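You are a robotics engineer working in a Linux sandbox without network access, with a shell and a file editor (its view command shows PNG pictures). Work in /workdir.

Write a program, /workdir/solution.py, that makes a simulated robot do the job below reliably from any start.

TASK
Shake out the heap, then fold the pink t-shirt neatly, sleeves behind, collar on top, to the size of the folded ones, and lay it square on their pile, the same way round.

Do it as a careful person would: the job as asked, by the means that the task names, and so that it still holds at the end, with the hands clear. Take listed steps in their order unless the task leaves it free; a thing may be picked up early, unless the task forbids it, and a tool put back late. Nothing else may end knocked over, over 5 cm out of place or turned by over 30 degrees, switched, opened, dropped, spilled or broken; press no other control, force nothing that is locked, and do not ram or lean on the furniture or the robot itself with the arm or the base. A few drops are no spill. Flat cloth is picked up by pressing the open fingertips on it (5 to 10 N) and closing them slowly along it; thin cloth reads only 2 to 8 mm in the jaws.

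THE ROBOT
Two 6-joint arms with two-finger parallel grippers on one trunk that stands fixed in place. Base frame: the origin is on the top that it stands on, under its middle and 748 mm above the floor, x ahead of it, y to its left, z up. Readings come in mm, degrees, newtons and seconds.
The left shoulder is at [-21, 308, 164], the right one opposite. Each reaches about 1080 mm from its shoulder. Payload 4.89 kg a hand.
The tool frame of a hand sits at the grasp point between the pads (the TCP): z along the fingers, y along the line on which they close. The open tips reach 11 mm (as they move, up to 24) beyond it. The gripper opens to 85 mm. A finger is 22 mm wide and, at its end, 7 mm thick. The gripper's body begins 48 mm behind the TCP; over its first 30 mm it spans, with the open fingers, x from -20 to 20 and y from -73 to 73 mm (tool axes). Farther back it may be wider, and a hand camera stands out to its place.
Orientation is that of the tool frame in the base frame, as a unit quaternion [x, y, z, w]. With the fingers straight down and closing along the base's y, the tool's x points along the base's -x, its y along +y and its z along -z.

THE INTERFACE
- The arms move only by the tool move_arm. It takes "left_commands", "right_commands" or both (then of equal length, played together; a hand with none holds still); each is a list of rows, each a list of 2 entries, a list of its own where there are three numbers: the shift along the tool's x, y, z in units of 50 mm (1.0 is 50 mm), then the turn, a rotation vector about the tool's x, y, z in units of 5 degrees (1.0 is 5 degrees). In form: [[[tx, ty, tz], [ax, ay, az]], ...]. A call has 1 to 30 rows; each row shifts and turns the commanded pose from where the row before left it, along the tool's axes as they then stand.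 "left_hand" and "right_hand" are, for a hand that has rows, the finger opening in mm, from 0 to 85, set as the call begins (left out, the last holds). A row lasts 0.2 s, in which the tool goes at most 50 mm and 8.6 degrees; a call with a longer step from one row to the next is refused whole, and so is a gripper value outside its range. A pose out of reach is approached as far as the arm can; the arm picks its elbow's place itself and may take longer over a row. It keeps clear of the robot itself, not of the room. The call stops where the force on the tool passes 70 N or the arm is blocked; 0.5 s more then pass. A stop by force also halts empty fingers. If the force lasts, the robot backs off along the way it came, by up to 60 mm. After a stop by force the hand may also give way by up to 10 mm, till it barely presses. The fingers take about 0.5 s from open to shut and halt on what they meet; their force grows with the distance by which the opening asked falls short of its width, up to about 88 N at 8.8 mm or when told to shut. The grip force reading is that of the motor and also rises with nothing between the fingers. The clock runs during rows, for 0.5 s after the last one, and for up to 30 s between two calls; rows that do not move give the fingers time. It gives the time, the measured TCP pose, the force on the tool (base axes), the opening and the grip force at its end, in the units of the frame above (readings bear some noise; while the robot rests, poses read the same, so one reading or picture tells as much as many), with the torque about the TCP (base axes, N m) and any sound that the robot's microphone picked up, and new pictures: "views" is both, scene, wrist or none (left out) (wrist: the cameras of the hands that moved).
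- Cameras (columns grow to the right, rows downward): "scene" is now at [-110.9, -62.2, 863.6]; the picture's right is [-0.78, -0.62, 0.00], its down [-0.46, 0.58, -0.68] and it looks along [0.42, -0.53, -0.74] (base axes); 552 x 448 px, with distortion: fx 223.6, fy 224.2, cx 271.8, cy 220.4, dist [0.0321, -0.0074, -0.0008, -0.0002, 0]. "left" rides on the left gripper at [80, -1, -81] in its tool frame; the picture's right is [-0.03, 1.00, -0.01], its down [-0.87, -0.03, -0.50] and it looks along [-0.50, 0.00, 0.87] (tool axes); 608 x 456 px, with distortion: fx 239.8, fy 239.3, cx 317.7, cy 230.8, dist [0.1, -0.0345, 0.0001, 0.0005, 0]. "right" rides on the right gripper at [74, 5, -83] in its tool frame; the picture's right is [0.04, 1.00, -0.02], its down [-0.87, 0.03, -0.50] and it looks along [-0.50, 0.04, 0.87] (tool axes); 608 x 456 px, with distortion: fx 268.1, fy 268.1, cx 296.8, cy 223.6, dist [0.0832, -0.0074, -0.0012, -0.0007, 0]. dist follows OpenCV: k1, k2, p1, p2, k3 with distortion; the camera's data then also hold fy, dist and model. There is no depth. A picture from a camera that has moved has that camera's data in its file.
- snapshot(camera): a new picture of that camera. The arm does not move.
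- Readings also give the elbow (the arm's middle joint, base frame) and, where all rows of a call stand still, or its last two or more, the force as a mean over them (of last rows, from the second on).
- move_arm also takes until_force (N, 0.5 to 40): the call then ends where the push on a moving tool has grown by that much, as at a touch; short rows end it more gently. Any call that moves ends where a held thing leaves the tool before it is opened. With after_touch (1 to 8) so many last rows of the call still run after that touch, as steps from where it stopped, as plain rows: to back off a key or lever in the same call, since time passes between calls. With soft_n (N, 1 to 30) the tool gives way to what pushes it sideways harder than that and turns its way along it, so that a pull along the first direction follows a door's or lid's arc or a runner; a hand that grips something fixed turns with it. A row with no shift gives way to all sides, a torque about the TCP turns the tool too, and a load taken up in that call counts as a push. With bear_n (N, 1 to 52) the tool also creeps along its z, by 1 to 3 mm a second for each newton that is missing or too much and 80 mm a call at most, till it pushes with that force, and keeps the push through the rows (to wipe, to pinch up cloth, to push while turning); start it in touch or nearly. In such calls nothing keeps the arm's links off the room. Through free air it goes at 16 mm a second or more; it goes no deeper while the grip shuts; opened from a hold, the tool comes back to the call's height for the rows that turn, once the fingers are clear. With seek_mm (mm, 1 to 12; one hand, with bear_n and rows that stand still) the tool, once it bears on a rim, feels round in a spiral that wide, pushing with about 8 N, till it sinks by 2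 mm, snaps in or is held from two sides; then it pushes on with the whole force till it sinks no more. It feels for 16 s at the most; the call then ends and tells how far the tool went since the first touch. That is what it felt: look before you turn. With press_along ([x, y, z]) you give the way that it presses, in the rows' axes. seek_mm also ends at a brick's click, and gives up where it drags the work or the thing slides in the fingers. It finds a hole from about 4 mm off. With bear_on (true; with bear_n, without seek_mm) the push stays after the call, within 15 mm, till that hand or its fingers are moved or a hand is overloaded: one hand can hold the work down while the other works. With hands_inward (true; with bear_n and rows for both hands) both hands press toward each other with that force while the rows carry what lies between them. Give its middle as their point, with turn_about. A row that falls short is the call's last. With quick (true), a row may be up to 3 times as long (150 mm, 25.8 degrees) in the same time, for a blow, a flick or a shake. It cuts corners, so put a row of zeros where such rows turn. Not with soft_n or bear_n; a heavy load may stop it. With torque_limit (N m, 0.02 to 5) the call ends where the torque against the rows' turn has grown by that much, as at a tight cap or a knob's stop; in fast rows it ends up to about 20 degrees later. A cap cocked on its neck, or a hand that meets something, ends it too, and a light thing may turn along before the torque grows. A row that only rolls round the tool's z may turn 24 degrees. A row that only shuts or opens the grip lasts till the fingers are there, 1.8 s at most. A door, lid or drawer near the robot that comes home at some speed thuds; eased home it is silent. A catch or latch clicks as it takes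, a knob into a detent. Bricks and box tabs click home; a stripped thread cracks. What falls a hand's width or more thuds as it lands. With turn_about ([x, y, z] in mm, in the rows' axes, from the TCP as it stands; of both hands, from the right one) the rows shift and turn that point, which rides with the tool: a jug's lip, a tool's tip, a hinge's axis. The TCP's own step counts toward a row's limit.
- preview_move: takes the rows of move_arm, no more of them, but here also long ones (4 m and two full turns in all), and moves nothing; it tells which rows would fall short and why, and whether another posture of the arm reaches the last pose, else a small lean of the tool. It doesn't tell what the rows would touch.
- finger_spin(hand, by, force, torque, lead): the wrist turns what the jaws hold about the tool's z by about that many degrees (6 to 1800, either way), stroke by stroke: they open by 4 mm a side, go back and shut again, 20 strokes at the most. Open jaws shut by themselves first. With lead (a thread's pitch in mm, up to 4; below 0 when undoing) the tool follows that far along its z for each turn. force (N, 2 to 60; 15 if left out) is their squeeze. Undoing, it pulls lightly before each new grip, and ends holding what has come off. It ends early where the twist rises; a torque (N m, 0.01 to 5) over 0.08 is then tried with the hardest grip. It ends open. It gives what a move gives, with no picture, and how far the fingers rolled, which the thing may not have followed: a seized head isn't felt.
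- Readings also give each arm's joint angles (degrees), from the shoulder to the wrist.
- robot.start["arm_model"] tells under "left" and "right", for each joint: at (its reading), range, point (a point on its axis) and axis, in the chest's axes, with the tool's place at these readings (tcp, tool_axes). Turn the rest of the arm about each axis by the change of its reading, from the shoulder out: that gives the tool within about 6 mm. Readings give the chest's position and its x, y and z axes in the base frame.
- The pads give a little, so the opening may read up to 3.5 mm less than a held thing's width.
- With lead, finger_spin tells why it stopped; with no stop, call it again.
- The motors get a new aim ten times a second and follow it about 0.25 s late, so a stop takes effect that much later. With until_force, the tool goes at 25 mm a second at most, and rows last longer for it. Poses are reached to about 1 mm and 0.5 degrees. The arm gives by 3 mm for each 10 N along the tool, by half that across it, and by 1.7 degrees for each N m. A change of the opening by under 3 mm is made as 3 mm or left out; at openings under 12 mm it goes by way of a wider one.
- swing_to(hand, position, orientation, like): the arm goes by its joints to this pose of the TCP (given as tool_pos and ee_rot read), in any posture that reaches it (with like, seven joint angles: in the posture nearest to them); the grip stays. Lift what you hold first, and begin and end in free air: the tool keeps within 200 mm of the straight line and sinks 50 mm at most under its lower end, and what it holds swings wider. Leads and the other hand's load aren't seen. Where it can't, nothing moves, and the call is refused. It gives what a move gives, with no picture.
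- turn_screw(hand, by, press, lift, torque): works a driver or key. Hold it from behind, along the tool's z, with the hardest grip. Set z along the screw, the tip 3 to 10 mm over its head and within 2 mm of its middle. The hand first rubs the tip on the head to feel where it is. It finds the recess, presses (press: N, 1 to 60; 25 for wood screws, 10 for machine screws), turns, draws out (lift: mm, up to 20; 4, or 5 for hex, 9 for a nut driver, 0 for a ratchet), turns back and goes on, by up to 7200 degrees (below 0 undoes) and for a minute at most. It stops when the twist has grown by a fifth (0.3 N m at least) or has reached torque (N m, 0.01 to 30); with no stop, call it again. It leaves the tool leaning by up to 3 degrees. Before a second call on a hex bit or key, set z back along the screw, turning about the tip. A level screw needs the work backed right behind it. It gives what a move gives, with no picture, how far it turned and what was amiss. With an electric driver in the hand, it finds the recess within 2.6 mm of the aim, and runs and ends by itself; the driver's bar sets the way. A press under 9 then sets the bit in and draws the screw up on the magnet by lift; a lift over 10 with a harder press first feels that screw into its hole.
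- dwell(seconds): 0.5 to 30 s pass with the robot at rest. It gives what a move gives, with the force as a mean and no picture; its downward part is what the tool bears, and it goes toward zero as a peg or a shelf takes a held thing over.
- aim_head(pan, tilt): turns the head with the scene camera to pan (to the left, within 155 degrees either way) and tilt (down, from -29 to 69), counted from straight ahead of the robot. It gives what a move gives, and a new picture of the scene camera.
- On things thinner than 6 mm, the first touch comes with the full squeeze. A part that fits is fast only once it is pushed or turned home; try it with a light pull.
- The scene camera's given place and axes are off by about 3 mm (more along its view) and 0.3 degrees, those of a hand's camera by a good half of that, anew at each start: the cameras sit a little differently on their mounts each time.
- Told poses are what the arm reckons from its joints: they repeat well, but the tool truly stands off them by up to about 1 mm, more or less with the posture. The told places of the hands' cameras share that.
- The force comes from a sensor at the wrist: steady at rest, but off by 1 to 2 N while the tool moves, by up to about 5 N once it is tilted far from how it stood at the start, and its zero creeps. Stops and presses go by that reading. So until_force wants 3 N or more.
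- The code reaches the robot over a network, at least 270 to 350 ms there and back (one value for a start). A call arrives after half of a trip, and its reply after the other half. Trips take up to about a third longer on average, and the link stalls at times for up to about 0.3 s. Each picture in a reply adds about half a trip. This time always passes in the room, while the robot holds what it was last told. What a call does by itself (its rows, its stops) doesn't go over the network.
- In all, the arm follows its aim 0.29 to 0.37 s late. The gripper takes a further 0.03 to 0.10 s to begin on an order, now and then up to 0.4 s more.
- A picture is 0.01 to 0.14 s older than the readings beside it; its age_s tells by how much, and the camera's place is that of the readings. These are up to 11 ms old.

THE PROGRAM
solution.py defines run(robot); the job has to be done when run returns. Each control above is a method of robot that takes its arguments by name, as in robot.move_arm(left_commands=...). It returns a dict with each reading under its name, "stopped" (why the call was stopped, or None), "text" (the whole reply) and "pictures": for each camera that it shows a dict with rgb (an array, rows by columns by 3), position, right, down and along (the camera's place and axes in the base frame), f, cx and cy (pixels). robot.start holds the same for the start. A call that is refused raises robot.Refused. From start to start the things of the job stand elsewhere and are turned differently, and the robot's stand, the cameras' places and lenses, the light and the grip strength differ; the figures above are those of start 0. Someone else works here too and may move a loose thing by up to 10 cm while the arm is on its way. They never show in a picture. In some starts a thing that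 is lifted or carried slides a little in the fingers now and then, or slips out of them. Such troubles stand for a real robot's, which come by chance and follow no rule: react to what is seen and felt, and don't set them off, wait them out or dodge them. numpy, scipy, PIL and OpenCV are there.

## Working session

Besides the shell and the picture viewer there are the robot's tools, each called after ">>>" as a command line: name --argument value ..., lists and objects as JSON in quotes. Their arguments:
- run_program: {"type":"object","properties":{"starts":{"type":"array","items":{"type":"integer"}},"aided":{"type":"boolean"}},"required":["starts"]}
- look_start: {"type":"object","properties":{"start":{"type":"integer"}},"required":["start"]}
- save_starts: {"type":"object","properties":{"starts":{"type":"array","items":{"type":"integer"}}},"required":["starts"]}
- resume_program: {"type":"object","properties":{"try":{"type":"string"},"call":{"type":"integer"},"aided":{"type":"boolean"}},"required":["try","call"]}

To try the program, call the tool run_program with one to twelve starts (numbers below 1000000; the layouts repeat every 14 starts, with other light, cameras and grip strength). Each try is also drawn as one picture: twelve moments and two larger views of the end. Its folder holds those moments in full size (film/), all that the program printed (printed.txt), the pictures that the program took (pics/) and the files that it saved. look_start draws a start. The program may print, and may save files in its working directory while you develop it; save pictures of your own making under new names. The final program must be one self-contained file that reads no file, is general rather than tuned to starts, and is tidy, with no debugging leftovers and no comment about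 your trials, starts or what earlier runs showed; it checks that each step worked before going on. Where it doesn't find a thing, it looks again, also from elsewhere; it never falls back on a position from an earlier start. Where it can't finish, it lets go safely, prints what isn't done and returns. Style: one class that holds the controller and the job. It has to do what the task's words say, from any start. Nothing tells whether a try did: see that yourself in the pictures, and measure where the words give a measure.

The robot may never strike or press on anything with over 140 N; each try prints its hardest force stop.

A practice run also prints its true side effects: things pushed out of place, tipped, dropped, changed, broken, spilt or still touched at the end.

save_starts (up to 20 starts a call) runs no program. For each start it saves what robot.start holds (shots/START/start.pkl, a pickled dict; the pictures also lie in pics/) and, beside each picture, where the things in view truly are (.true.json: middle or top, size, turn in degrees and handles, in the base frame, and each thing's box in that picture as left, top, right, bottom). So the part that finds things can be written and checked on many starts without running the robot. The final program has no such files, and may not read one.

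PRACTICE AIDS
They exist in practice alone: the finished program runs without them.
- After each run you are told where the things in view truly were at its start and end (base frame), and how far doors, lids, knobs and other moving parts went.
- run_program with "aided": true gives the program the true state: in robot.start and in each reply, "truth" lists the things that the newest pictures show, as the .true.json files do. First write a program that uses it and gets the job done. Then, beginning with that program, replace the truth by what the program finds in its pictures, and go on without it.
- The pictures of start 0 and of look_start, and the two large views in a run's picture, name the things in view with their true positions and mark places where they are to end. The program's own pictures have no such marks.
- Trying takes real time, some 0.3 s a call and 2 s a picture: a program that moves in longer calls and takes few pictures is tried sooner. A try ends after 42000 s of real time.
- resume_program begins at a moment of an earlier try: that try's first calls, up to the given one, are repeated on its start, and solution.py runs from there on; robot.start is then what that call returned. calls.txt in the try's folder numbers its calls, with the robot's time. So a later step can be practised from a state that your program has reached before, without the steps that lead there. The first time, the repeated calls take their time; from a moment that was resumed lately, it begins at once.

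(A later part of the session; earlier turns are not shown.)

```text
       [ 300.5, -410.7],
       [ 301.2, -412.6],
       [ 302. , -414.4],
       [ 303.1, -416.1],
       [ 304.4, -417.5],
       [ 305.9, -418.9],
       [ 307.6, -420. ],
       [ 309.5, -420.6],
       [ 311.4, -420.7],
       [ 313.4, -420.5],
       [ 315.3, -419.8],
       [ 317.1, -419. ],
       [ 318.8, -417.9],
       [ 320.4, -416.7],
       [ 321.9, -415.4],
       [ 323.4, -414.1],
       [ 324.9, -412.8],
       [ 326.6, -411.7],
       [ 328.6, -411.2],
       [ 330.5, -411.4],
       [ 332.4, -412. ],
       [ 334.2, -412.8],
       [ 336. , -413.9],
       [ 337.6, -415. ],
       [ 339.3, -416.1],
       [ 341. , -417.1],
       [ 342.8, -418. ],
       [ 344.6, -418.9],
       [ 346.4, -419.8],
       [ 348.2, -420.7],
       [ 350. , -421.5],
       [ 351.8, -422.3],
       [ 353.7, -423. ],
       [ 355.6, -423.6],
       [ 357.5, -424.2],
       [ 359.5, -424.7],
       [ 361.4, -424.9],
       [ 363.4, -425. ],
       [ 365.4, -425. ],
       [ 367.4, -424.8],
       [ 369.4, -424.5],
       [ 371.3, -423.8],
       [ 373.1, -423. ],
       [ 374.8, -421.9],
       [ 376.4, -420.7],
       [ 377.9, -419.4],
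       [ 379.3, -418. ],
       [ 380.7, -416.5],
       [ 381.9, -414.9],
       [ 383. , -413.3],
       [ 384.2, -411.7],
       [ 385.5, -410.1],
       [ 386.8, -408.6],
       [ 388.2, -407.2],
       [ 389.6, -405.8],
       [ 391. , -404.4],
       [ 392.5, -403. ],
       [ 393.9, -401.5],
       [ 395.3, -400.1],
       [ 396.7, -398.7],
       [ 398.1, -397.3],
       [ 399.5, -395.9],
       [ 400.9, -394.5],
       [ 402.4, -393.1],
       [ 403.8, -391.7],
       [ 405.4, -390.4],
       [ 407. , -389.2],
       [ 408.6, -388.1],
       [ 410.2, -386.9],
       [ 411.8, -385.6],
       [ 413.3, -384.4],
       [ 415. , -383.2],
       [ 416.6, -382.1],
       [ 418.3, -381. ],
       [ 420. , -380. ],
       [ 421.8, -379.2],
       [ 423.7, -378.5],
       [ 425.6, -377.9],
       [ 427.5, -377.3],
       [ 429.5, -377.1],
       [ 431.5, -377. ],
       [ 433.5, -377. ],
       [ 435.5, -377. ],
       [ 437.5, -376.8],
       [ 439.5, -376.5],
       [ 441.4, -375.8],
       [ 443.2, -375. ],
       [ 445. , -374.1],
       [ 446.8, -373.2],
       [ 448.5, -372.2],
       [ 450.1, -371. ],
       [ 451.6, -369.7],
       [ 453.1, -368.3],
       [ 454.5, -366.9],
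       [ 455.9, -365.5],
       [ 457.3, -364.1],
       [ 458.8, -362.7],
       [ 460.2, -361.2],
       [ 461.6, -359.8],
       [ 463. , -358.4],
       [ 464.3, -356.9],
       [ 465.6, -355.3],
       [ 466.7, -353.7],
       [ 467.8, -352. ],
       [ 468.9, -350.4],
       [ 469.9, -348.6],
       [ 470.6, -346.8],
       [ 470.9, -344.8],
       [ 471. , -342.8],
       [ 470.8, -340.8],
       [ 470.4, -338.8],
       [ 469.6, -337. ],
       [ 468.5, -335.4],
       [ 467.2, -333.9],
       [ 465.8, -332.4],
       [ 464.4, -331. ],
       [ 463. , -329.6],
       [ 461.7, -328.1],
       [ 460.5, -326.5],
       [ 460. , -324.6],
       [ 460.2, -322.6],
       [ 460.5, -320.7],
       [ 460.4, -318.7],
       [ 460. , -316.7],
       [ 460. , -314.7],
       [ 460.9, -313. ],
       [ 462.1, -311.4],
       [ 463.5, -310. ],
       [ 465. , -308.7],
       [ 466.6, -307.5],
       [ 468.3, -306.3],
       [ 469.9, -305.1],
       [ 471.4, -303.9],
       [ 472.9, -302.5],
       [ 474.4, -301.2],
       [ 476. , -300. ],
       [ 477.6, -298.8],
       [ 479.2, -297.6],
       [ 480.8, -296.4],
       [ 482.3, -295.1],
       [ 483.7, -293.7],
       [ 485.1, -292.2],
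       [ 486.4, -290.7],
       [ 487.4, -289. ],
       [ 487.8, -287.1],
       [ 487.5, -285.2],
       [ 486.5, -283.4],
       [ 485.2, -281.9],
       [ 483.9, -280.4],
       [ 482.6, -278.9],
       [ 481.4, -277.3],
       [ 480.3, -275.6],
       [ 479.1, -274. ],
       [ 477.8, -272.5],
       [ 476.4, -271. ],
       [ 475. , -269.6],
       [ 473.6, -268.3],
       [ 472. , -267. ],
       [ 470.4, -265.8],
       [ 468.8, -264.7],
       [ 467.1, -263.5],
       [ 465.5, -262.4],
       [ 463.8, -261.3],
       [ 462.1, -260.2],
       [ 460.4, -259.1],
       [ 458.8, -258. ],
       [ 457.1, -257. ],
       [ 455.3, -256. ],
       [ 453.5, -255.1],
       [ 451.7, -254.2],
       [ 449.9, -253.3],
       [ 448.1, -252.5],
       [ 446.3, -251.6],
       [ 444.6, -250.7],
       [ 442.8, -249.8],
       [ 441. , -248.9],
       [ 439.1, -248.1],
       [ 437.2, -247.5],
       [ 435.3, -247.2],
       [ 433.3, -247.1],
       [ 431.3, -247.3],
       [ 429.3, -247.8],
       [ 427.4, -248. ],
       [ 425.5, -247.5],
       [ 423.9, -246.3],
       [ 422.6, -244.8],
       [ 421.6, -243. ],
       [ 421.1, -241.1],
       [ 421. , -239.1],
       [ 420.9, -237.1],
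       [ 420.5, -235.2],
       [ 419.7, -233.4],
       [ 418.3, -231.9],
       [ 416.6, -230.8],
       [ 414.8, -230. ],
       [ 412.9, -229.4],
       [ 410.9, -229.1],
       [ 409. , -229.1],
       [ 407. , -229.4],
       [ 405. , -229.9],
       [ 403.1, -230.5],
       [ 401.2, -230.9],
       [ 399.2, -231. ],
       [ 397.2, -231.1],
< truncated lines 578-11867 >
...319.7, -464.5],
       [ 321.6, -463.7],
       [ 323.4, -462.9],
       [ 325.2, -462.1],
       [ 327.1, -461.5],
       [ 329.1, -461.1],
       [ 331.1, -461. ],
       [ 333.1, -460.9],
       [ 335. , -460.6],
       [ 337. , -460.1],
       [ 338.9, -459.4],
       [ 340.8, -458.8],
       [ 342.7, -458.1],
       [ 344.5, -457.3],
       [ 346.3, -456.5],
       [ 348.1, -455.6],
       [ 349.8, -454.6],
       [ 351.5, -453.4],
       [ 353. , -452.2],
       [ 354.5, -450.9],
       [ 356. , -449.5],
       [ 357.4, -448.1],
       [ 358.9, -446.8],
       [ 360.5, -445.5],
       [ 362.1, -444.4],
       [ 363.6, -443. ],
       [ 364.8, -441.4],
       [ 366. , -439.8],
       [ 367. , -438.1],
       [ 368. , -436.4],
       [ 368.7, -434.5],
       [ 368.9, -432.5],
       [ 369. , -430.5],
       [ 369. , -428.5],
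       [ 369. , -426.5],
       [ 369. , -424.5],
       [ 368.8, -422.5],
       [ 368.3, -420.6],
       [ 367.5, -418.8],
       [ 366.3, -417.2],
       [ 365. , -415.7],
       [ 363.7, -414.2],
       [ 362.4, -412.6],
       [ 361.3, -411. ],
       [ 360.4, -409.2],
       [ 359.9, -407.3],
       [ 360.2, -405.3],
       [ 361. , -403.5],
       [ 362.1, -401.9],
       [ 363.5, -400.4],
       [ 365.1, -399.2],
       [ 366.7, -398. ],
       [ 368.3, -396.8],
       [ 369.8, -395.5],
       [ 371.3, -394.1],
       [ 372.7, -392.7],
       [ 374.1, -391.3],
       [ 375.6, -390. ],
       [ 377.1, -388.6],
       [ 378.7, -387.4],
       [ 380.3, -386.3],
       [ 382. , -385.2],
       [ 383.7, -384.1],
       [ 385.3, -383. ],
       [ 386.9, -381.8],
       [ 388.5, -380.5],
       [ 389.6, -378.9],
       [ 390.3, -377. ],
       [ 390.4, -375.1],
       [ 390. , -373.1],
       [ 389.2, -371.3],
       [ 388.2, -369.6],
       [ 387. , -367.9],
       [ 385.8, -366.4],
       [ 384.5, -364.8],
       [ 383.4, -363.2],
       [ 382.4, -361.5],
       [ 381.4, -359.7],
       [ 380.4, -358. ],
       [ 379.3, -356.3],
       [ 378. , -354.8],
       [ 376.7, -353.3],
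       [ 375.3, -351.9],
       [ 373.9, -350.4],
       [ 372.4, -349. ],
       [ 371. , -347.6],
       [ 369.6, -346.2],
       [ 368.2, -344.8],
       [ 366.8, -343.4],
       [ 365.4, -342. ],
       [ 363.9, -340.6],
       [ 362.4, -339.3],
       [ 360.8, -338.1],
       [ 359.1, -337. ],
       [ 357.3, -336.1],
       [ 355.6, -335.2],
       [ 353.8, -334.3],
       [ 352. , -333.3],
       [ 350.3, -332.3],
       [ 348.6, -331.2],
       [ 346.9, -330.2],
       [ 345. , -329.5],
       [ 343.1, -329.1],
       [ 341.1, -329. ],
       [ 339.1, -329. ],
       [ 337.1, -328.9],
       [ 335.1, -328.5],
       [ 333.2, -327.9],
       [ 331.4, -327. ],
       [ 329.8, -325.9],
       [ 328.2, -324.6],
       [ 326.8, -323.2],
       [ 325.6, -321.6],
       [ 324.4, -320. ],
       [ 323. , -318.6],
       [ 321.2, -317.6],
       [ 319.3, -317.2],
       [ 317.3, -317. ],
       [ 315.3, -317. ],
       [ 313.3, -317. ],
       [ 311.3, -317. ],
       [ 309.3, -317. ],
       [ 307.3, -317. ],
       [ 305.3, -316.9],
       [ 303.3, -316.7],
       [ 301.3, -316.5],
       [ 299.3, -316.4],
       [ 297.4, -316.6],
       [ 295.4, -316.9],
       [ 293.4, -317. ],
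       [ 291.4, -317.1],
       [ 289.4, -317.3],
       [ 287.5, -317.8],
       [ 285.6, -318.5],
       [ 283.7, -319.1],
       [ 281.8, -319.9],
       [ 280.1, -320.9],
       [ 278.6, -322.2],
       [ 277.1, -323.5],
       [ 275.7, -324.9],
       [ 274.2, -326.3],
       [ 272.7, -327.6],
       [ 271.1, -328.8],
       [ 269.4, -329.9],
       [ 267.8, -331.1],
       [ 266.3, -332.4],
       [ 264.8, -333.7],
       [ 263.3, -335.1],
       [ 261.7, -336.3],
       [ 260.1, -337.4],
       [ 258.4, -338.5],
       [ 256.8, -339.6],
       [ 255.1, -340.8],
       [ 253.4, -341.9],
       [ 251.8, -343.1],
       [ 250.3, -344.3],
       [ 248.6, -345.5],
       [ 246.9, -346.4],
       [ 245. , -346.9],
       [ 243. , -347. ],
       [ 241. , -347. ],
       [ 239. , -347. ],
       [ 237. , -347. ],
       [ 235. , -347. ],
       [ 233. , -347. ],
       [ 231. , -347. ],
       [ 229. , -347.1],
       [ 227. , -347.5],
       [ 225.1, -348.2],
       [ 223.4, -349.2],
       [ 221.7, -350.3],
       [ 220. , -351.3],
       [ 218.2, -352.3],
       [ 216.4, -353.1],
       [ 214.6, -354. ],
       [ 212.7, -354.6],
       [ 210.8, -354.9],
       [ 208.8, -355.1],
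       [ 206.8, -355.5],
       [ 204.9, -356.1],
       [ 203.1, -356.9],
       [ 201.4, -357.9],
       [ 199.8, -359.1],
       [ 198.3, -360.5],
       [ 196.8, -361.9],
       [ 195.5, -363.3],
       [ 194.3, -364.9],
       [ 193.2, -366.6],
       [ 192.2, -368.4],
       [ 191.3, -370.1],
       [ 190.5, -372. ],
       [ 189.7, -373.8],
       [ 189.2, -375.7],
       [ 189. , -377.7],
       [ 189. , -379.7],
       [ 188.8, -381.7],
       [ 188.4, -383.7],
       [ 187.8, -385.6],
       [ 187.3, -387.5],
       [ 187. , -389.5],
       [ 186.9, -391.5],
       [ 186.4, -393.5],
       [ 185.8, -395.4],
       [ 185.3, -397.3],
       [ 185.1, -399.3],
       [ 184.9, -401.3],
       [ 184.5, -403.2],
       [ 183.9, -405.1],
       [ 183.3, -407. ],
       [ 182.6, -408.9],
       [ 182. , -410.8],
       [ 181.4, -412.7],
       [ 180.7, -414.6],
       [ 180.1, -416.5],
       [ 179.5, -418.4],
       [ 178.8, -420.3],
       [ 178.2, -422.2],
       [ 177.6, -424.1],
       [ 176.9, -426. ],
       [ 176.3, -427.9],
       [ 175.7, -429.8],
       [ 175.2, -431.8],
       [ 174.9, -433.7],
       [ 174.4, -435.7],
       [ 173.6, -437.5],
       [ 172.7, -439.3],
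       [ 172. , -441.2],
       [ 171.4, -443.1],
       [ 171. , -445. ],
       [ 170.6, -447. ],
       [ 170. , -448.9],
       [ 169.3, -450.8],
       [ 168.7, -452.7],
       [ 168.1, -454.6],
       [ 167.5, -456.5],
       [ 167.2, -458.5],
       [ 167.1, -460.5],
       [ 167.4, -462.5]]), 'middle': ([ 275.1, -410.1]), 'area': np.float64(27864.0), 'print': ([], shape=(0, 2), dtype=float64), 'whole': np.True_}}
   WARN pinch 0 8 
   look {'cloth': {'mask': ([[False, False, False, ..., False, False, False],
       [False, False, False, ..., False, False, False],
       [False, False, False, ..., False, False, False],
       ...,
       [False, False, False, ..., False, False, False],
       [False, False, False, ..., False, False, False],
       [False, False, False, ..., False, False, False]], shape=(570, 850)), 'outline': ([[ 168.1, -464.3],
       [ 169.5, -465.8],
       [ 171.3, -466.6],
       [ 173.2, -467. ],
       [ 175.2, -467.5],
       [ 177.1, -468.1],
       [ 179. , -468.6],
       [ 181. , -468.9],
       [ 183. , -469.1],
       [ 184.9, -469.6],
       [ 186.7, -470.5],
       [ 188.2, -471.8],
       [ 189.7, -473.2],
       [ 191. , -474.7],
       [ 192.1, -476.3],
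       [ 192.9, -478.1],
       [ 193.6, -480. ],
       [ 194.4, -481.9],
       [ 195.2, -483.7],
       [ 196. , -485.5],
       [ 196.7, -487.4],
       [ 197.4, -489.3],
       [ 198.1, -491.1],
       [ 198.9, -493. ],
       [ 199.8, -494.8],
       [ 200.7, -496.5],
       [ 201.8, -498.2],
       [ 203.2, -499.7],
       [ 204.8, -500.8],
       [ 206.6, -501.7],
       [ 208.5, -502.1],
       [ 210.5, -502. ],
       [ 212.4, -501.5],
       [ 214.4, -500.9],
       [ 216.3, -500.3],
       [ 218.1, -499.5],
       [ 219.8, -498.5],
       [ 221.5, -497.4],
       [ 223.1, -496.2],
       [ 224.7, -495. ],
       [ 226.3, -493.9],
       [ 228.3, -493.5],
       [ 230.2, -493.8],
       [ 232.1, -494.5],
       [ 234. , -495.1],
       [ 235.9, -495.7],
       [ 237.8, -496.5],
       [ 239.6, -497.4],
       [ 241.4, -498.3],
       [ 243.1, -499.2],
       [ 244.9, -500.1],
       [ 246.7, -501.1],
       [ 248.3, -502.2],
       [ 249.9, -503.4],
       [ 251.5, -504.7],
       [ 253.1, -505.9],
       [ 254.8, -506.9],
       [ 256.6, -507.8],
       [ 258.5, -508.4],
       [ 260.4, -508.8],
       [ 262.4, -508.9],
       [ 264.4, -508.7],
       [ 266.3, -508.2],
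       [ 268.2, -507.4],
       [ 269.9, -506.5],
       [ 271.6, -505.4],
       [ 273.1, -504.1],
       [ 274.6, -502.7],
       [ 276. , -501.3],
       [ 277.4, -499.9],
       [ 278.8, -498.4],
       [ 280. , -496.8],
       [ 281.1, -495.2],
       [ 282.3, -493.5],
       [ 283.6, -492. ],
       [ 285.1, -490.7],
       [ 286.8, -489.6],
       [ 288.6, -488.9],
       [ 290.5, -488.2],
       [ 292.3, -487.4],
       [ 294.1, -486.4],
       [ 295.7, -485.3],
       [ 297.3, -484. ],
       [ 298.7, -482.6],
       [ 300.2, -481.2],
       [ 301.6, -479.8],
       [ 303. , -478.4],
       [ 304.4, -477. ],
       [ 305.8, -475.6],
       [ 307.2, -474.2],
       [ 308.7, -472.8],
       [ 310.1, -471.3],
       [ 311.5, -469.9],
       [ 312.9, -468.5],
       [ 314.4, -467.2],
       [ 316. , -466. ],
       [ 317.8, -465.2],
       [ 319.7, -464.5],
       [ 321.6, -463.7],
       [ 323.4, -462.9],
       [ 325.2, -462.1],
       [ 327.1, -461.5],
       [ 329.1, -461.1],
       [ 331.1, -461. ],
       [ 333.1, -460.9],
       [ 335. , -460.6],
       [ 337. , -460.1],
       [ 338.9, -459.4],
       [ 340.8, -458.8],
       [ 342.7, -458.1],
       [ 344.5, -457.3],
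       [ 346.3, -456.5],
       [ 348.1, -455.6],
       [ 349.8, -454.6],
       [ 351.5, -453.4],
       [ 353. , -452.2],
       [ 354.5, -450.9],
       [ 356. , -449.5],
       [ 357.4, -448.1],
       [ 358.9, -446.8],
       [ 360.5, -445.5],
       [ 362.1, -444.4],
       [ 363.6, -443. ],
       [ 364.8, -441.4],
       [ 366. , -439.8],
       [ 367. , -438.1],
       [ 368. , -436.4],
       [ 368.7, -434.5],
       [ 368.9, -432.5],
       [ 369. , -430.5],
       [ 369. , -428.5],
       [ 369. , -426.5],
       [ 369. , -424.5],
       [ 368.8, -422.5],
       [ 368.3, -420.6],
       [ 367.5, -418.8],
       [ 366.3, -417.2],
       [ 365. , -415.7],
       [ 363.7, -414.2],
       [ 362.4, -412.6],
       [ 361.3, -411. ],
       [ 360.4, -409.2],
       [ 359.9, -407.3],
       [ 360.2, -405.3],
       [ 361. , -403.5],
       [ 362.1, -401.9],
       [ 363.5, -400.4],
       [ 365.1, -399.2],
       [ 366.7, -398. ],
       [ 368.3, -396.8],
       [ 369.8, -395.5],
       [ 371.3, -394.1],
       [ 372.7, -392.7],
       [ 374.1, -391.3],
       [ 375.6, -390. ],
       [ 377.1, -388.6],
       [ 378.7, -387.4],
       [ 380.3, -386.3],
       [ 382. , -385.2],
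       [ 383.7, -384.1],
       [ 385.3, -383. ],
       [ 386.9, -381.8],
       [ 388.5, -380.5],
       [ 389.6, -378.9],
       [ 390.3, -377. ],
       [ 390.4, -375.1],
       [ 390. , -373.1],
       [ 389.2, -371.3],
       [ 388.2, -369.6],
       [ 387. , -367.9],
       [ 385.8, -366.4],
       [ 384.5, -364.8],
       [ 383.4, -363.2],
       [ 382.4, -361.5],
       [ 381.4, -359.7],
       [ 380.4, -358. ],
       [ 379.3, -356.3],
       [ 378. , -354.8],
       [ 376.7, -353.3],
       [ 375.3, -351.9],
       [ 373.9, -350.4],
       [ 372.4, -349. ],
       [ 371. , -347.6],
       [ 369.6, -346.2],
       [ 368.2, -344.8],
       [ 366.8, -343.4],
       [ 365.4, -342. ],
       [ 363.9, -340.6],
       [ 362.4, -339.3],
       [ 360.8, -338.1],
       [ 359.1, -337. ],
       [ 357.3, -336.1],
       [ 355.6, -335.2],
       [ 353.8, -334.3],
       [ 352. , -333.3],
       [ 350.3, -332.3],
       [ 348.6, -331.2],
       [ 346.9, -330.2],
       [ 345. , -329.5],
       [ 343.1, -329.1],
       [ 341.1, -329. ],
       [ 339.1, -329. ],
       [ 337.1, -328.9],
       [ 335.1, -328.5],
       [ 333.2, -327.9],
       [ 331.4, -327. ],
       [ 329.8, -325.9],
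       [ 328.2, -324.6],
       [ 326.8, -323.2],
       [ 325.6, -321.6],
       [ 324.4, -320. ],
       [ 323. , -318.6],
       [ 321.2, -317.6],
       [ 319.3, -317.2],
       [ 317.3, -317. ],
       [ 315.3, -317. ],
       [ 313.3, -317. ],
       [ 311.3, -317. ],
       [ 309.3, -317. ],
       [ 307.3, -317. ],
       [ 305.3, -316.9],
       [ 303.3, -316.7],
       [ 301.3, -316.5],
       [ 299.3, -316.4],
       [ 297.4, -316.6],
       [ 295.4, -316.9],
       [ 293.4, -317. ],
       [ 291.4, -317.1],
       [ 289.4, -317.3],
       [ 287.5, -317.8],
       [ 285.6, -318.5],
       [ 283.7, -319.1],
       [ 281.8, -319.9],
       [ 280.1, -320.9],
       [ 278.6, -322.2],
       [ 277.1, -323.5],
       [ 275.7, -324.9],
       [ 274.2, -326.3],
       [ 272.7, -327.6],
       [ 271.1, -328.8],
       [ 269.4, -329.9],
       [ 267.8, -331.1],
       [ 266.3, -332.4],
       [ 264.8, -333.7],
       [ 263.3, -335.1],
       [ 261.7, -336.3],
       [ 260.1, -337.4],
       [ 258.4, -338.5],
       [ 256.8, -339.6],
       [ 255.1, -340.8],
       [ 253.4, -341.9],
       [ 251.8, -343.1],
       [ 250.3, -344.3],
       [ 248.6, -345.5],
       [ 246.9, -346.4],
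       [ 245. , -346.9],
       [ 243. , -347. ],
       [ 241. , -347. ],
       [ 239. , -347. ],
       [ 237. , -347. ],
       [ 235. , -347. ],
       [ 233. , -347. ],
       [ 231. , -347. ],
       [ 229. , -347.1],
       [ 227. , -347.5],
       [ 225.1, -348.2],
       [ 223.4, -349.2],
       [ 221.7, -350.3],
       [ 220. , -351.3],
       [ 218.2, -352.3],
       [ 216.4, -353.1],
       [ 214.6, -354. ],
       [ 212.7, -354.6],
       [ 210.8, -354.9],
       [ 208.8, -355.1],
       [ 206.8, -355.5],
       [ 204.9, -356.1],
       [ 203.1, -356.9],
       [ 201.4, -357.9],
       [ 199.8, -359.1],
       [ 198.3, -360.5],
       [ 196.8, -361.9],
       [ 195.5, -363.3],
       [ 194.3, -364.9],
       [ 193.2, -366.6],
       [ 192.2, -368.4],
       [ 191.3, -370.1],
       [ 190.5, -372. ],
       [ 189.7, -373.8],
       [ 189.2, -375.7],
       [ 189. , -377.7],
       [ 189. , -379.7],
       [ 188.8, -381.7],
       [ 188.4, -383.7],
       [ 187.8, -385.6],
       [ 187.3, -387.5],
       [ 187. , -389.5],
       [ 186.9, -391.5],
       [ 186.4, -393.5],
       [ 185.8, -395.4],
       [ 185.3, -397.3],
       [ 185.1, -399.3],
       [ 184.9, -401.3],
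       [ 184.5, -403.2],
       [ 183.9, -405.1],
       [ 183.3, -407. ],
       [ 182.6, -408.9],
       [ 182. , -410.8],
       [ 181.4, -412.7],
       [ 180.7, -414.6],
       [ 180.1, -416.5],
       [ 179.5, -418.4],
       [ 178.8, -420.3],
       [ 178.2, -422.2],
       [ 177.6, -424.1],
       [ 176.9, -426. ],
       [ 176.3, -427.9],
       [ 175.7, -429.8],
       [ 175.2, -431.8],
       [ 174.9, -433.7],
       [ 174.4, -435.7],
       [ 173.6, -437.5],
       [ 172.7, -439.3],
       [ 172. , -441.2],
       [ 171.4, -443.1],
       [ 171. , -445. ],
       [ 170.6, -447. ],
       [ 170. , -448.9],
       [ 169.3, -450.8],
       [ 168.7, -452.7],
       [ 168.1, -454.6],
       [ 167.5, -456.5],
       [ 167.2, -458.5],
       [ 167.1, -460.5],
       [ 167.4, -462.5]]), 'middle': ([ 275.1, -410.1]), 'area': np.float64(27864.0), 'print': ([], shape=(0, 2), dtype=float64), 'whole': np.True_}}
```

```bash
cd /workdir/dev && wc -l *.py && cat p0_head.py p1_geom.py
```

```text
   44 devbase.py
   17 e1.py
   17 e2.py
   53 e3.py
   36 fake.py
  142 lib.py
   19 mont.py
   29 off.py
   15 p0_head.py
  104 p1_geom.py
  135 p2_vision.py
  156 p3_shapes.py
  291 p5_job.py
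   53 v.py
   35 x1.py
 1146 total
"""Shake out a heaped t-shirt, fold it and lay it on the pile of folded ones.

Lengths are in mm and angles in degrees, in the robot's base frame. A hand's pose is
[x, y, z, yaw, lean_x, lean_y]: the fingers point down, are turned by yaw, and the
wrist is then leant over the TCP toward (lean_x, lean_y) by that vector's length.
"""
import itertools

import cv2
import numpy as np
from scipy import ndimage, optimize
from scipy.spatial import cKDTree
from scipy.spatial.transform import Rotation

HANDS = ("left", "right")


# ---------------------------------------------------------------- geometry

def vec(*parts):
    return np.hstack(parts).astype(float)


def unit(v):
    return v / (np.linalg.norm(v, axis=-1, keepdims=True) + 1e-9)


def toward(angle):
    return vec(np.cos(np.radians(angle)), np.sin(np.radians(angle)))


def heading(v):
    return float(np.degrees(np.arctan2(v[1], v[0])))


def wrap(angle):
    return (angle + 180.0) % 360.0 - 180.0


def to_world(frame, points):
    """Plane points given in frame = (x, y, angle), in the base frame."""
    return np.asarray(points, float) @ np.array([toward(frame[2]), toward(frame[2] + 90)]) + frame[:2]


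def to_frame(frame, points):
    return (np.asarray(points, float) - frame[:2]) @ np.array([toward(frame[2]), toward(frame[2] + 90)]).T


def resample(polygon, step):
    """Evenly spaced points round a closed polygon."""
    ring = np.vstack([polygon, polygon[:1]])
    run = vec(0, np.cumsum(np.linalg.norm(np.diff(ring, axis=0), axis=1)))
    at = np.linspace(0, run[-1], max(int(round(run[-1] / step)), 4), endpoint=False)
    return np.column_stack([np.interp(at, run, ring[:, k]) for k in range(2)])


def normals(ring, span=2):
    """Outward normals of an anticlockwise ring of points."""
    tangent = unit(np.roll(ring, -span, 0) - np.roll(ring, span, 0))
    return np.column_stack([tangent[:, 1], -tangent[:, 0]])


def tool_axes(pose):
    lean = Rotation.from_rotvec([-pose[5], pose[4], 0], degrees=True)
    return (lean * Rotation.from_euler("z", pose[3], degrees=True)).as_matrix() * [-1, 1, -1]


# ---------------------------------------------------------------- the arms' shape

ARM_FOOT = {"left": vec(60, 420, 164), "right": vec(60, -420, 164)}
UPPER_ARM, FOREARM, SIDESTEP, WRIST, HAND = 425.0, 392.0, 134.0, 100.0, 242.0
JOINT_LOW, JOINT_HIGH = vec(-60, -60, 14, -55, 20, -169), vec(120, 90, 160, 200, 160, 169)
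TRUNK = np.array([[0, 0, 40, 55], [0, 0, 120, 50], [30, 0, 170, 40], [-60, 0, 180, 40]]
                 + [[-130, 0, z, 35] for z in range(200, 800, 50)] + [[-130, 0, 860, 90]], float)


def arm_shape(hand, pose):
    """Joint angles and covering spheres (x, y, z, radius) of an arm; None if out of reach.

    The spheres come in two arrays: foot and upper arm, then forearm and hand.
    """
    side = 1.0 if hand == "right" else -1.0
    axes, foot, up = tool_axes(pose), ARM_FOOT[hand], vec(0, 0, 1)
    (x, y, z), tcp = axes.T, pose[:3]
    wrist = tcp - HAND * z
    span = np.linalg.norm((wrist - foot)[:2])
    if span <= SIDESTEP:
        return None
    turn = heading(wrist - foot) - side * np.degrees(np.arcsin(SIDESTEP / span))
    out, inward = vec(toward(turn), 0), side * vec(toward(turn + 90), 0)
    link = unit(side * np.cross(z, inward))
    knuckle = wrist - WRIST * link - SIDESTEP * inward
    ahead, above = (knuckle - foot) @ out, (knuckle - foot)[2]
    cosine = (ahead ** 2 + above ** 2 - UPPER_ARM ** 2 - FOREARM ** 2) / (2 * UPPER_ARM * FOREARM)
    if abs(cosine) >= 1:
        return None
    bend = np.arccos(cosine)
    lift = np.arctan2(ahead, above) - np.arctan2(FOREARM * np.sin(bend), UPPER_ARM + FOREARM * cosine)
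    joints = vec(side * turn, np.degrees([
        lift, bend, lift + bend + np.arctan2(link[2], link @ out), np.arccos(z @ inward),
        side * np.arctan2(np.cross(x, link) @ z, -link @ x)]))
    elbow = foot + UPPER_ARM * (np.sin(lift) * out + np.cos(lift) * up)

    def rod(a, b, radius, count):
        return np.column_stack([np.linspace(a, b, count), np.full(count, radius)])

    inner = np.vstack([rod(foot - 130 * up, foot, 75, 3), rod(foot, foot + 150 * inward, 65, 3),
                       rod(foot + 138 * inward, elbow + 138 * inward, 52, 8),
                       rod(elbow, elbow + 150 * inward, 65, 3)])
    outer = np.vstack([rod(elbow, knuckle, 45, 8), rod(knuckle - 15 * inward, knuckle + SIDESTEP * inward, 48, 3),
                       rod(wrist - 15 * z, tcp - 90 * z, 46, 5), rod(tcp - 25 * z, tcp, 28, 2),
                       rod(tcp - 68 * z - 42 * y, tcp - 68 * z + 42 * y, 26, 3),
                       rod(tcp + 50 * x - 90 * z, tcp + 85 * x - 90 * z, 25, 2)])
    return joints, inner, outer


def gap(a, b):
    """The least distance between two sets of spheres."""
    return float((np.linalg.norm(a[:, None, :3] - b[None, :, :3], axis=2) - a[:, None, 3] - b[None, :, 3]).min())
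```

```bash
cd /workdir/dev && cat p2_vision.py p3_shapes.py
```

```text
# ---------------------------------------------------------------- pictures as maps of the table

CELL = 2.0
MAP_ORIGIN = vec(-250, -850)
MAP = np.stack(np.meshgrid(np.arange(570), np.arange(850), indexing="ij"), -1) * CELL + MAP_ORIGIN


def project(picture, points):
    """Pixels of base-frame points in a hand's picture, and whether the picture shows them."""
    rays = points - picture["position"]
    depth = np.maximum(rays @ picture["along"], 1e-3)
    x, y = np.clip(rays @ picture["right"] / depth, -3, 3), np.clip(rays @ picture["down"] / depth, -3, 3)
    r2 = x * x + y * y
    k1, k2, p1, p2, k3 = picture.get("dist", np.zeros(5))
    gain = 1 + r2 * (k1 + r2 * (k2 + r2 * k3))
    u = picture["cx"] + picture["f"] * (x * gain + 2 * p1 * x * y + p2 * (r2 + 2 * x * x))
    v = picture["cy"] + picture.get("fy", picture["f"]) * (y * gain + p1 * (r2 + 2 * y * y) + 2 * p2 * x * y)
    rows, columns = picture["rgb"].shape[:2]
    shown = (r2 < 2.4) & (u > 1) & (u < columns - 2) & (v > 1) & (v < rows - 2)
    # The open fingers hide the rays that meet their camera-side face.
    eye, ray = (picture["position"] - picture["tcp"]) @ picture["axes"], rays @ picture["axes"]
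    reach = (13 - eye[0]) / np.minimum(ray[..., 0], -1e-3)
    across, along = np.abs(eye[1] + reach * ray[..., 1]), eye[2] + reach * ray[..., 2]
    hidden = (along < -40) | ((along < 18) & (across > 26) & (across < np.maximum(58, 45 - 1.5 * along)))
    return u.astype(np.float32), v.astype(np.float32), shown & ~hidden


def log_colour(picture):
    """Channels log(G/R), log(B/G) and log brightness: the first two hardly change in shadow."""
    red, green, blue = cv2.split(np.log(cv2.GaussianBlur(picture["rgb"].astype(np.float32), (0, 0), 0.7) + 8))
    return cv2.merge([green - red, blue - green, (red + green) / 2])


def top_view(picture, z):
    """The picture's log colours on the map at height z, and which cells it shows."""
    u, v, shown = project(picture, np.dstack([MAP, np.full(MAP.shape[:2], z)]))
    return cv2.remap(log_colour(picture), u, v, cv2.INTER_LINEAR), shown


def sample(picture, colours, points, z):
    """Log colours at plane points of any array shape; NaN where the picture doesn't show them."""
    u, v, shown = project(picture, np.concatenate([points, np.full(points.shape[:-1] + (1,), z)], -1))
    values = np.stack([ndimage.map_coordinates(colours[..., k], [v, u], order=1) for k in range(3)], -1)
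    values[~shown] = np.nan
    return values


def disc(radius):
    size = 2 * int(radius / CELL) + 1
    return cv2.getStructuringElement(cv2.MORPH_ELLIPSE, (size, size))


def morph(mask, operation, radius):
    return cv2.morphologyEx(mask.astype(np.uint8), operation, disc(radius)).astype(bool)


def fill(polygon):
    mask = np.zeros(MAP.shape[:2], np.uint8)
    cv2.fillPoly(mask, [np.round((polygon - MAP_ORIGIN) / CELL).astype(np.int32)[:, ::-1]], 1)
    return mask.astype(bool)


def outline(mask):
    """The smoothed, anticlockwise outline of a map mask, one point every CELL mm."""
    ring = max(cv2.findContours(mask.astype(np.uint8), cv2.RETR_EXTERNAL, cv2.CHAIN_APPROX_NONE)[0], key=len)
    ring = ndimage.gaussian_filter1d(ring[:, 0, ::-1] * CELL + MAP_ORIGIN, 1.2, axis=0, mode="wrap")
    if cv2.contourArea(ring.astype(np.float32), oriented=True) < 0:
        ring = ring[::-1]
    return resample(ring + normals(ring) * CELL / 2, CELL)


def wood_colour(colours, shown):
    """The bare top's log colour: the commonest one before the robot, pink left out."""
    zone = colours[shown & (np.abs(MAP[..., 0] - 330) < 250) & (np.abs(MAP[..., 1]) < 480)]
    pinkness = zone[:, 1] - zone[:, 0]
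    return np.median(zone[pinkness < np.percentile(pinkness, 25) + 0.25], axis=0)


def find_table(pictures, z):
    """The top's frame: its origin is the far right corner, its x points away from the robot."""
    views = [(p, log_colour(p), wood_colour(*top_view(p, z))) for p in pictures]

    def best_edge(angles, offsets, span):
        scores = []
        for angle in angles:
            line = offsets[:, None, None] * toward(angle) + span[None, :, None] * toward(angle + 90)
            score = 0
            for picture, colours, wood in views:
                inside, outside = (sample(picture, colours, line + d * toward(angle), z) for d in (-7, 7))
                step = np.minimum(np.linalg.norm((inside - outside) * [2, 1, 1], axis=-1), 0.6)
                woody = np.exp(-np.sum(((inside - wood) / [0.15, 0.25, 0.7]) ** 2, axis=-1))
                score = score + np.nansum(step * woody, axis=1)
            scores.append(score)
        scores = ndimage.gaussian_filter(np.array(scores), (0.5, 1))
        i, j = np.unravel_index(np.argmax(scores), scores.shape)
        return angles[i], offsets[j]

    angle, far = best_edge(np.arange(-24, 24.1, 0.75), np.arange(480.0, 900, 4), np.arange(-480.0, 480, 16))
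    _, right = best_edge([angle - 90], np.arange(340.0, 850, 4), np.arange(far - 440, far - 50, 8))
    return vec(far * toward(angle) + right * toward(angle - 90), angle)


def find_pink(pictures, z, region):
    """The pink cloth within a map region: the cells that are pink in every picture that shows them."""
    pink, seen = region.copy(), np.zeros_like(region)
    printed = region.copy()
    for picture in pictures:
        colours, shown = top_view(picture, z)
        wood = wood_colour(colours, shown)
        red, blue, light = -colours[..., 0], colours[..., 1], colours[..., 2]
        sure = shown & region & (red + blue > max(0.3, wood[1] - wood[0] + 0.25)) & (red > blue + 0.05)
        sure = morph(sure & (blue > wood[1] + 0.12) & (light > wood[2] - 1.2), cv2.MORPH_OPEN, 10)
        if sure.sum() < 200:
            continue
        cloth = np.median(colours[sure], axis=0)
        axis = (cloth - wood)[:2] * [0.4, 1]
        pinkness = (red + blue) / (cloth[1] - cloth[0])
        unlike_wood = (colours - wood)[..., :2] @ axis > 0.55 * (cloth - wood)[:2] @ axis
        pink &= (unlike_wood & (pinkness > 0.4) & (red > blue - 0.02)) | ~shown
        printed &= ((pinkness < 0.45) & (blue > wood[1] + 0.15) & (light > cloth[2] - 0.25)) | ~shown
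        seen |= shown
    labels, count = ndimage.label(morph(pink & seen, cv2.MORPH_OPEN, 2))
    if count == 0:
        return None
    mask = labels == 1 + np.argmax(np.bincount(labels.ravel())[1:])
    printed = morph(printed & seen & morph(mask, cv2.MORPH_CLOSE, 50), cv2.MORPH_OPEN, 4)
    mask |= morph(printed, cv2.MORPH_DILATE, 24) & morph(mask | printed, cv2.MORPH_CLOSE, 24)
    mask = ndimage.binary_fill_holes(morph(mask, cv2.MORPH_CLOSE, 2))
    area = mask.sum() * CELL ** 2
    if area < 6000:
        return None
    return {"mask": mask, "outline": outline(mask), "middle": MAP[mask].mean(axis=0), "area": area,
            "print": MAP[printed & mask], "whole": (morph(mask, cv2.MORPH_DILATE, 4) & ~seen).sum() < 8}


# ---------------------------------------------------------------- shirt shapes

def mirrored(half):
    """A whole anticlockwise outline from its left half, which runs from the collar down."""
    half = np.array(half, float)
    return np.vstack([half, (half * [1, -1])[-2:0:-1]])


# Both outlines start between the neck points, with x toward the collar; they are scaled to what is seen.
FOLDED = mirrored([[-11, 0], [-8, 28], [0, 51], [-20, 92], [-110, 88], [-210, 82], [-220, 72], [-220, 0]])
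SPREAD = mirrored([[-11, 0], [-8, 28], [0, 52], [-37, 136], [-115, 247], [-192, 190], [-165, 152],
                   [-400, 154], [-400, 0]])
NECK, SHOULDER, CUFF_TOP, CUFF_LOW, ARMPIT, HEM = SPREAD[2:8]


def guess_piles(picture, z, region):
    """Likely frames of a folded yellow shirt in one picture, the best first."""
    colours, shown = top_view(picture, z)
    colours = cv2.GaussianBlur(colours * np.float32([1.6, 0.8, 0.45]), (0, 0), 1.5)[::2, ::2]
    shown, region, places = morph(shown, cv2.MORPH_ERODE, 8)[::2, ::2], region[::2, ::2], MAP[::2, ::2]
    slopes = np.gradient(colours, axis=(0, 1))
    edges = [np.minimum(np.linalg.norm(slopes[0] * c + slopes[1] * s, axis=-1) / 0.045, 1) * shown
             for c, s in (toward(a).astype(np.float32) for a in np.arange(12) * 15)]
    edges = [cv2.GaussianBlur(edge - 0.5 * edges[(k + 6) % 12], (0, 0), 0.8) for k, edge in enumerate(edges)]
    mean = cv2.blur(colours[..., :2], (27, 27))
    spread = np.sqrt(np.maximum(cv2.blur(colours[..., :2] ** 2, (27, 27)) - mean ** 2, 0).sum(axis=-1))
    yellow = (mean[..., 0] > -0.55) & (mean[..., 1] < -0.28) & (spread < 0.07) & shown & region
    yellow[:40], yellow[-40:], yellow[:, :40], yellow[:, -40:] = False, False, False, False
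    rows, columns = np.nonzero(yellow)
    if len(rows) == 0:
        return []
    ring = resample(FOLDED, 10)
    middle = vec(FOLDED[:, 0].min() / 2, 0)
    guesses = []
    for angle in np.arange(-180.0, 180, 6):
        turned = to_world(vec(0, 0, angle), ring - middle)
        score = sum(edges[round(heading(n) / 15) % 12][rows + round(p[0] / (2 * CELL)), columns + round(p[1] / (2 * CELL))]
                    for p, n in zip(turned, normals(turned, 1))) / len(ring)
        k = np.argmax(score)
        guesses.append((score[k], vec(to_world(vec(places[rows[k], columns[k]], angle), -middle), angle)))
    guesses.sort(key=lambda guess: -guess[0])
    best = guesses[0]
    opposite = next(g for g in guesses if abs(wrap(g[1][2] - best[1][2])) > 150)
    return [frame for score, frame in (best, opposite) if score > 0.2]


def fit_pile(pictures, frame, z, size=None):
    """Fit the folded outline to where the top shirt's colour ends; without a size, also its size and height."""
    ring = resample(FOLDED, 6)
    inner = np.stack(np.meshgrid(np.arange(-170, -60, 10), np.arange(-50, 51, 10)), -1).reshape(-1, 2)
    views = []
    for picture in pictures:
        colours = log_colour(picture)
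        top = sample(picture, colours, to_world(frame, inner), z)
        if np.isfinite(top).mean() > 0.5:
            unlike = np.linalg.norm((colours - np.nanmedian(top, axis=0)) / [0.07, 0.2, 0.7], axis=-1)
            views.append((picture, np.minimum(unlike / 1.6, 1).astype(np.float32), colours))
    if not views:
        return None

    def unpack(step):
        if size is not None:
            return frame + step * [1, 1, 0.5], size, z
        return frame + step[:3] * [1, 1, 0.5], 1 + step[3:5] / 150, z + step[5]

    def contrast(step, width):
        where, scale, height = unpack(step)
        points = to_world(where, ring * scale)
        probes = points + np.array([-1, -0.4, 0.4, 1])[:, None, None] * width * normals(points, 1)
        total = 0.0
        for picture, unlike, _ in views:
            u, v, shown = project(picture, np.dstack([probes, np.full(probes.shape[:2], height)]))
            total += np.mean(vec(-1, -1, 1, 1) @ cv2.remap(unlike, u, v, cv2.INTER_LINEAR)
                             * shown.all(axis=0)) / 2
        return total / len(views) - 2e-5 * np.sum(step[3:] ** 2)

    step = np.zeros(6 if size is None else 3)
    for width in (12.0, 5.0):
        simplex = np.vstack([step, step + 0.6 * width * np.eye(len(step))])
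        step = optimize.minimize(lambda s: -contrast(s, width), step, method="Nelder-Mead",
                                 options={"initial_simplex": simplex, "xatol": 0.2, "fatol": 1e-3}).x
    where, scale, height = unpack(step)
    # The neck band shows as dark arcs round the middle of the collar end.
    arcs = np.arange(40.0, 84, 2)[:, None, None] * np.array([toward(a) for a in range(130, 231, 5)]) * [1, 0.85]
    band = 0.0
    for picture, _, colours in views:
        light = sample(picture, colours, to_world(where, arcs * scale), height + 6)[..., 2]
        band += np.mean(np.nan_to_num(np.abs(light[4:] + light[:-4] - 2 * light[2:-2]))) / len(views)
    return {"frame": where, "size": scale, "z": height, "contrast": contrast(step, 5.0), "band": band}


def find_pile(pictures, z, region, size=None):
    """The top shirt of the pile, searched for in the first picture and fitted in all of them."""
    fits = [fit_pile(pictures, frame, z, size) for frame in guess_piles(pictures[0], z, region)]
    fits = [fit for fit in fits if fit and fit["contrast"] > 0.2]
    return max(fits, key=lambda fit: fit["contrast"] + 2 * fit["band"], default=None)


def match(ring, stretch, near=None):
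    """Where a stretch of the shirt's outline lies along a seen one: (misfit in mm, the shirt's frame).

    With near, only placings close to that frame count.
    """
    best = np.inf, None
    seen = ring[:, 0] + 1j * ring[:, 1]
    for scale in (0.94, 0.97, 1.0, 1.03, 1.06):
        corners = scale * (np.array(stretch, float) @ [1, 1j])
        run = vec(0, np.cumsum(np.abs(np.diff(corners))))
        part = np.interp(np.arange(0, run[-1], CELL), run, corners)
        windows = seen[(np.arange(len(seen))[:, None] + np.arange(len(part))) % len(seen)]
        middles, centred = windows.mean(axis=1), part - part.mean()
        turns = np.exp(1j * np.angle(windows @ centred.conj()))
        misfit = np.sqrt(np.mean(np.abs(windows - middles[:, None] - turns[:, None] * centred) ** 2, axis=1))
        origins = middles - turns * part.mean() / scale
        if near is not None:
            expected = to_world(near, [part.mean().real, part.mean().imag]) @ [1, 1j]
            misfit[(np.abs(middles - expected) > 70) | (np.abs(wrap(np.angle(turns, deg=True) - near[2])) > 30)] = np.inf
        k = np.argmin(misfit)
        if misfit[k] < best[0]:
            best = misfit[k], vec(origins[k].real, origins[k].imag, np.angle(turns[k], deg=True))
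    return best


def nearest(ring, point):
    return int(np.argmin(np.linalg.norm(ring - point, axis=1)))


def edge_at(ring, index):
    """A place to take hold of: a point of the outline and the way out of the cloth there."""
    return ring[index % len(ring)], normals(ring, 10)[index % len(ring)]


def find_shoulders(ring, reach):
    """Both shoulders, left then right of the way the collar points, from one flat sleeve and the neck."""
    stretch = np.vstack([SPREAD[-1:], SPREAD[:6], CUFF_LOW + 10 * unit(ARMPIT - CUFF_LOW)])
    misfit, frame = min(match(ring, stretch), match(ring, stretch[::-1] * [1, -1]), key=lambda m: m[0])
    neck = nearest(ring, to_world(frame, SPREAD[0]))
    steps = round(1.08 * reach / CELL)
    return misfit, frame, [edge_at(ring, neck + steps), edge_at(ring, neck - steps)]


def find_hem(ring, near=None):
    return match(ring, [HEM + [80, 0], HEM, HEM * [1, -1], HEM * [1, -1] + [80, 0]], near)


def find_collar(ring, near):
    end = NECK + 28 * unit(SHOULDER - NECK)
    return match(ring, np.vstack([end * [1, -1], SPREAD[-2:], SPREAD[:3], end]), near)


def sides_at(local, x):
    """The left and right ends of an outline's cut at x."""
    cut = local[np.abs(local[:, 0] - x) < 3, 1]
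    return vec(cut.max(), cut.min()) if len(cut) else vec(np.nan, np.nan)
```

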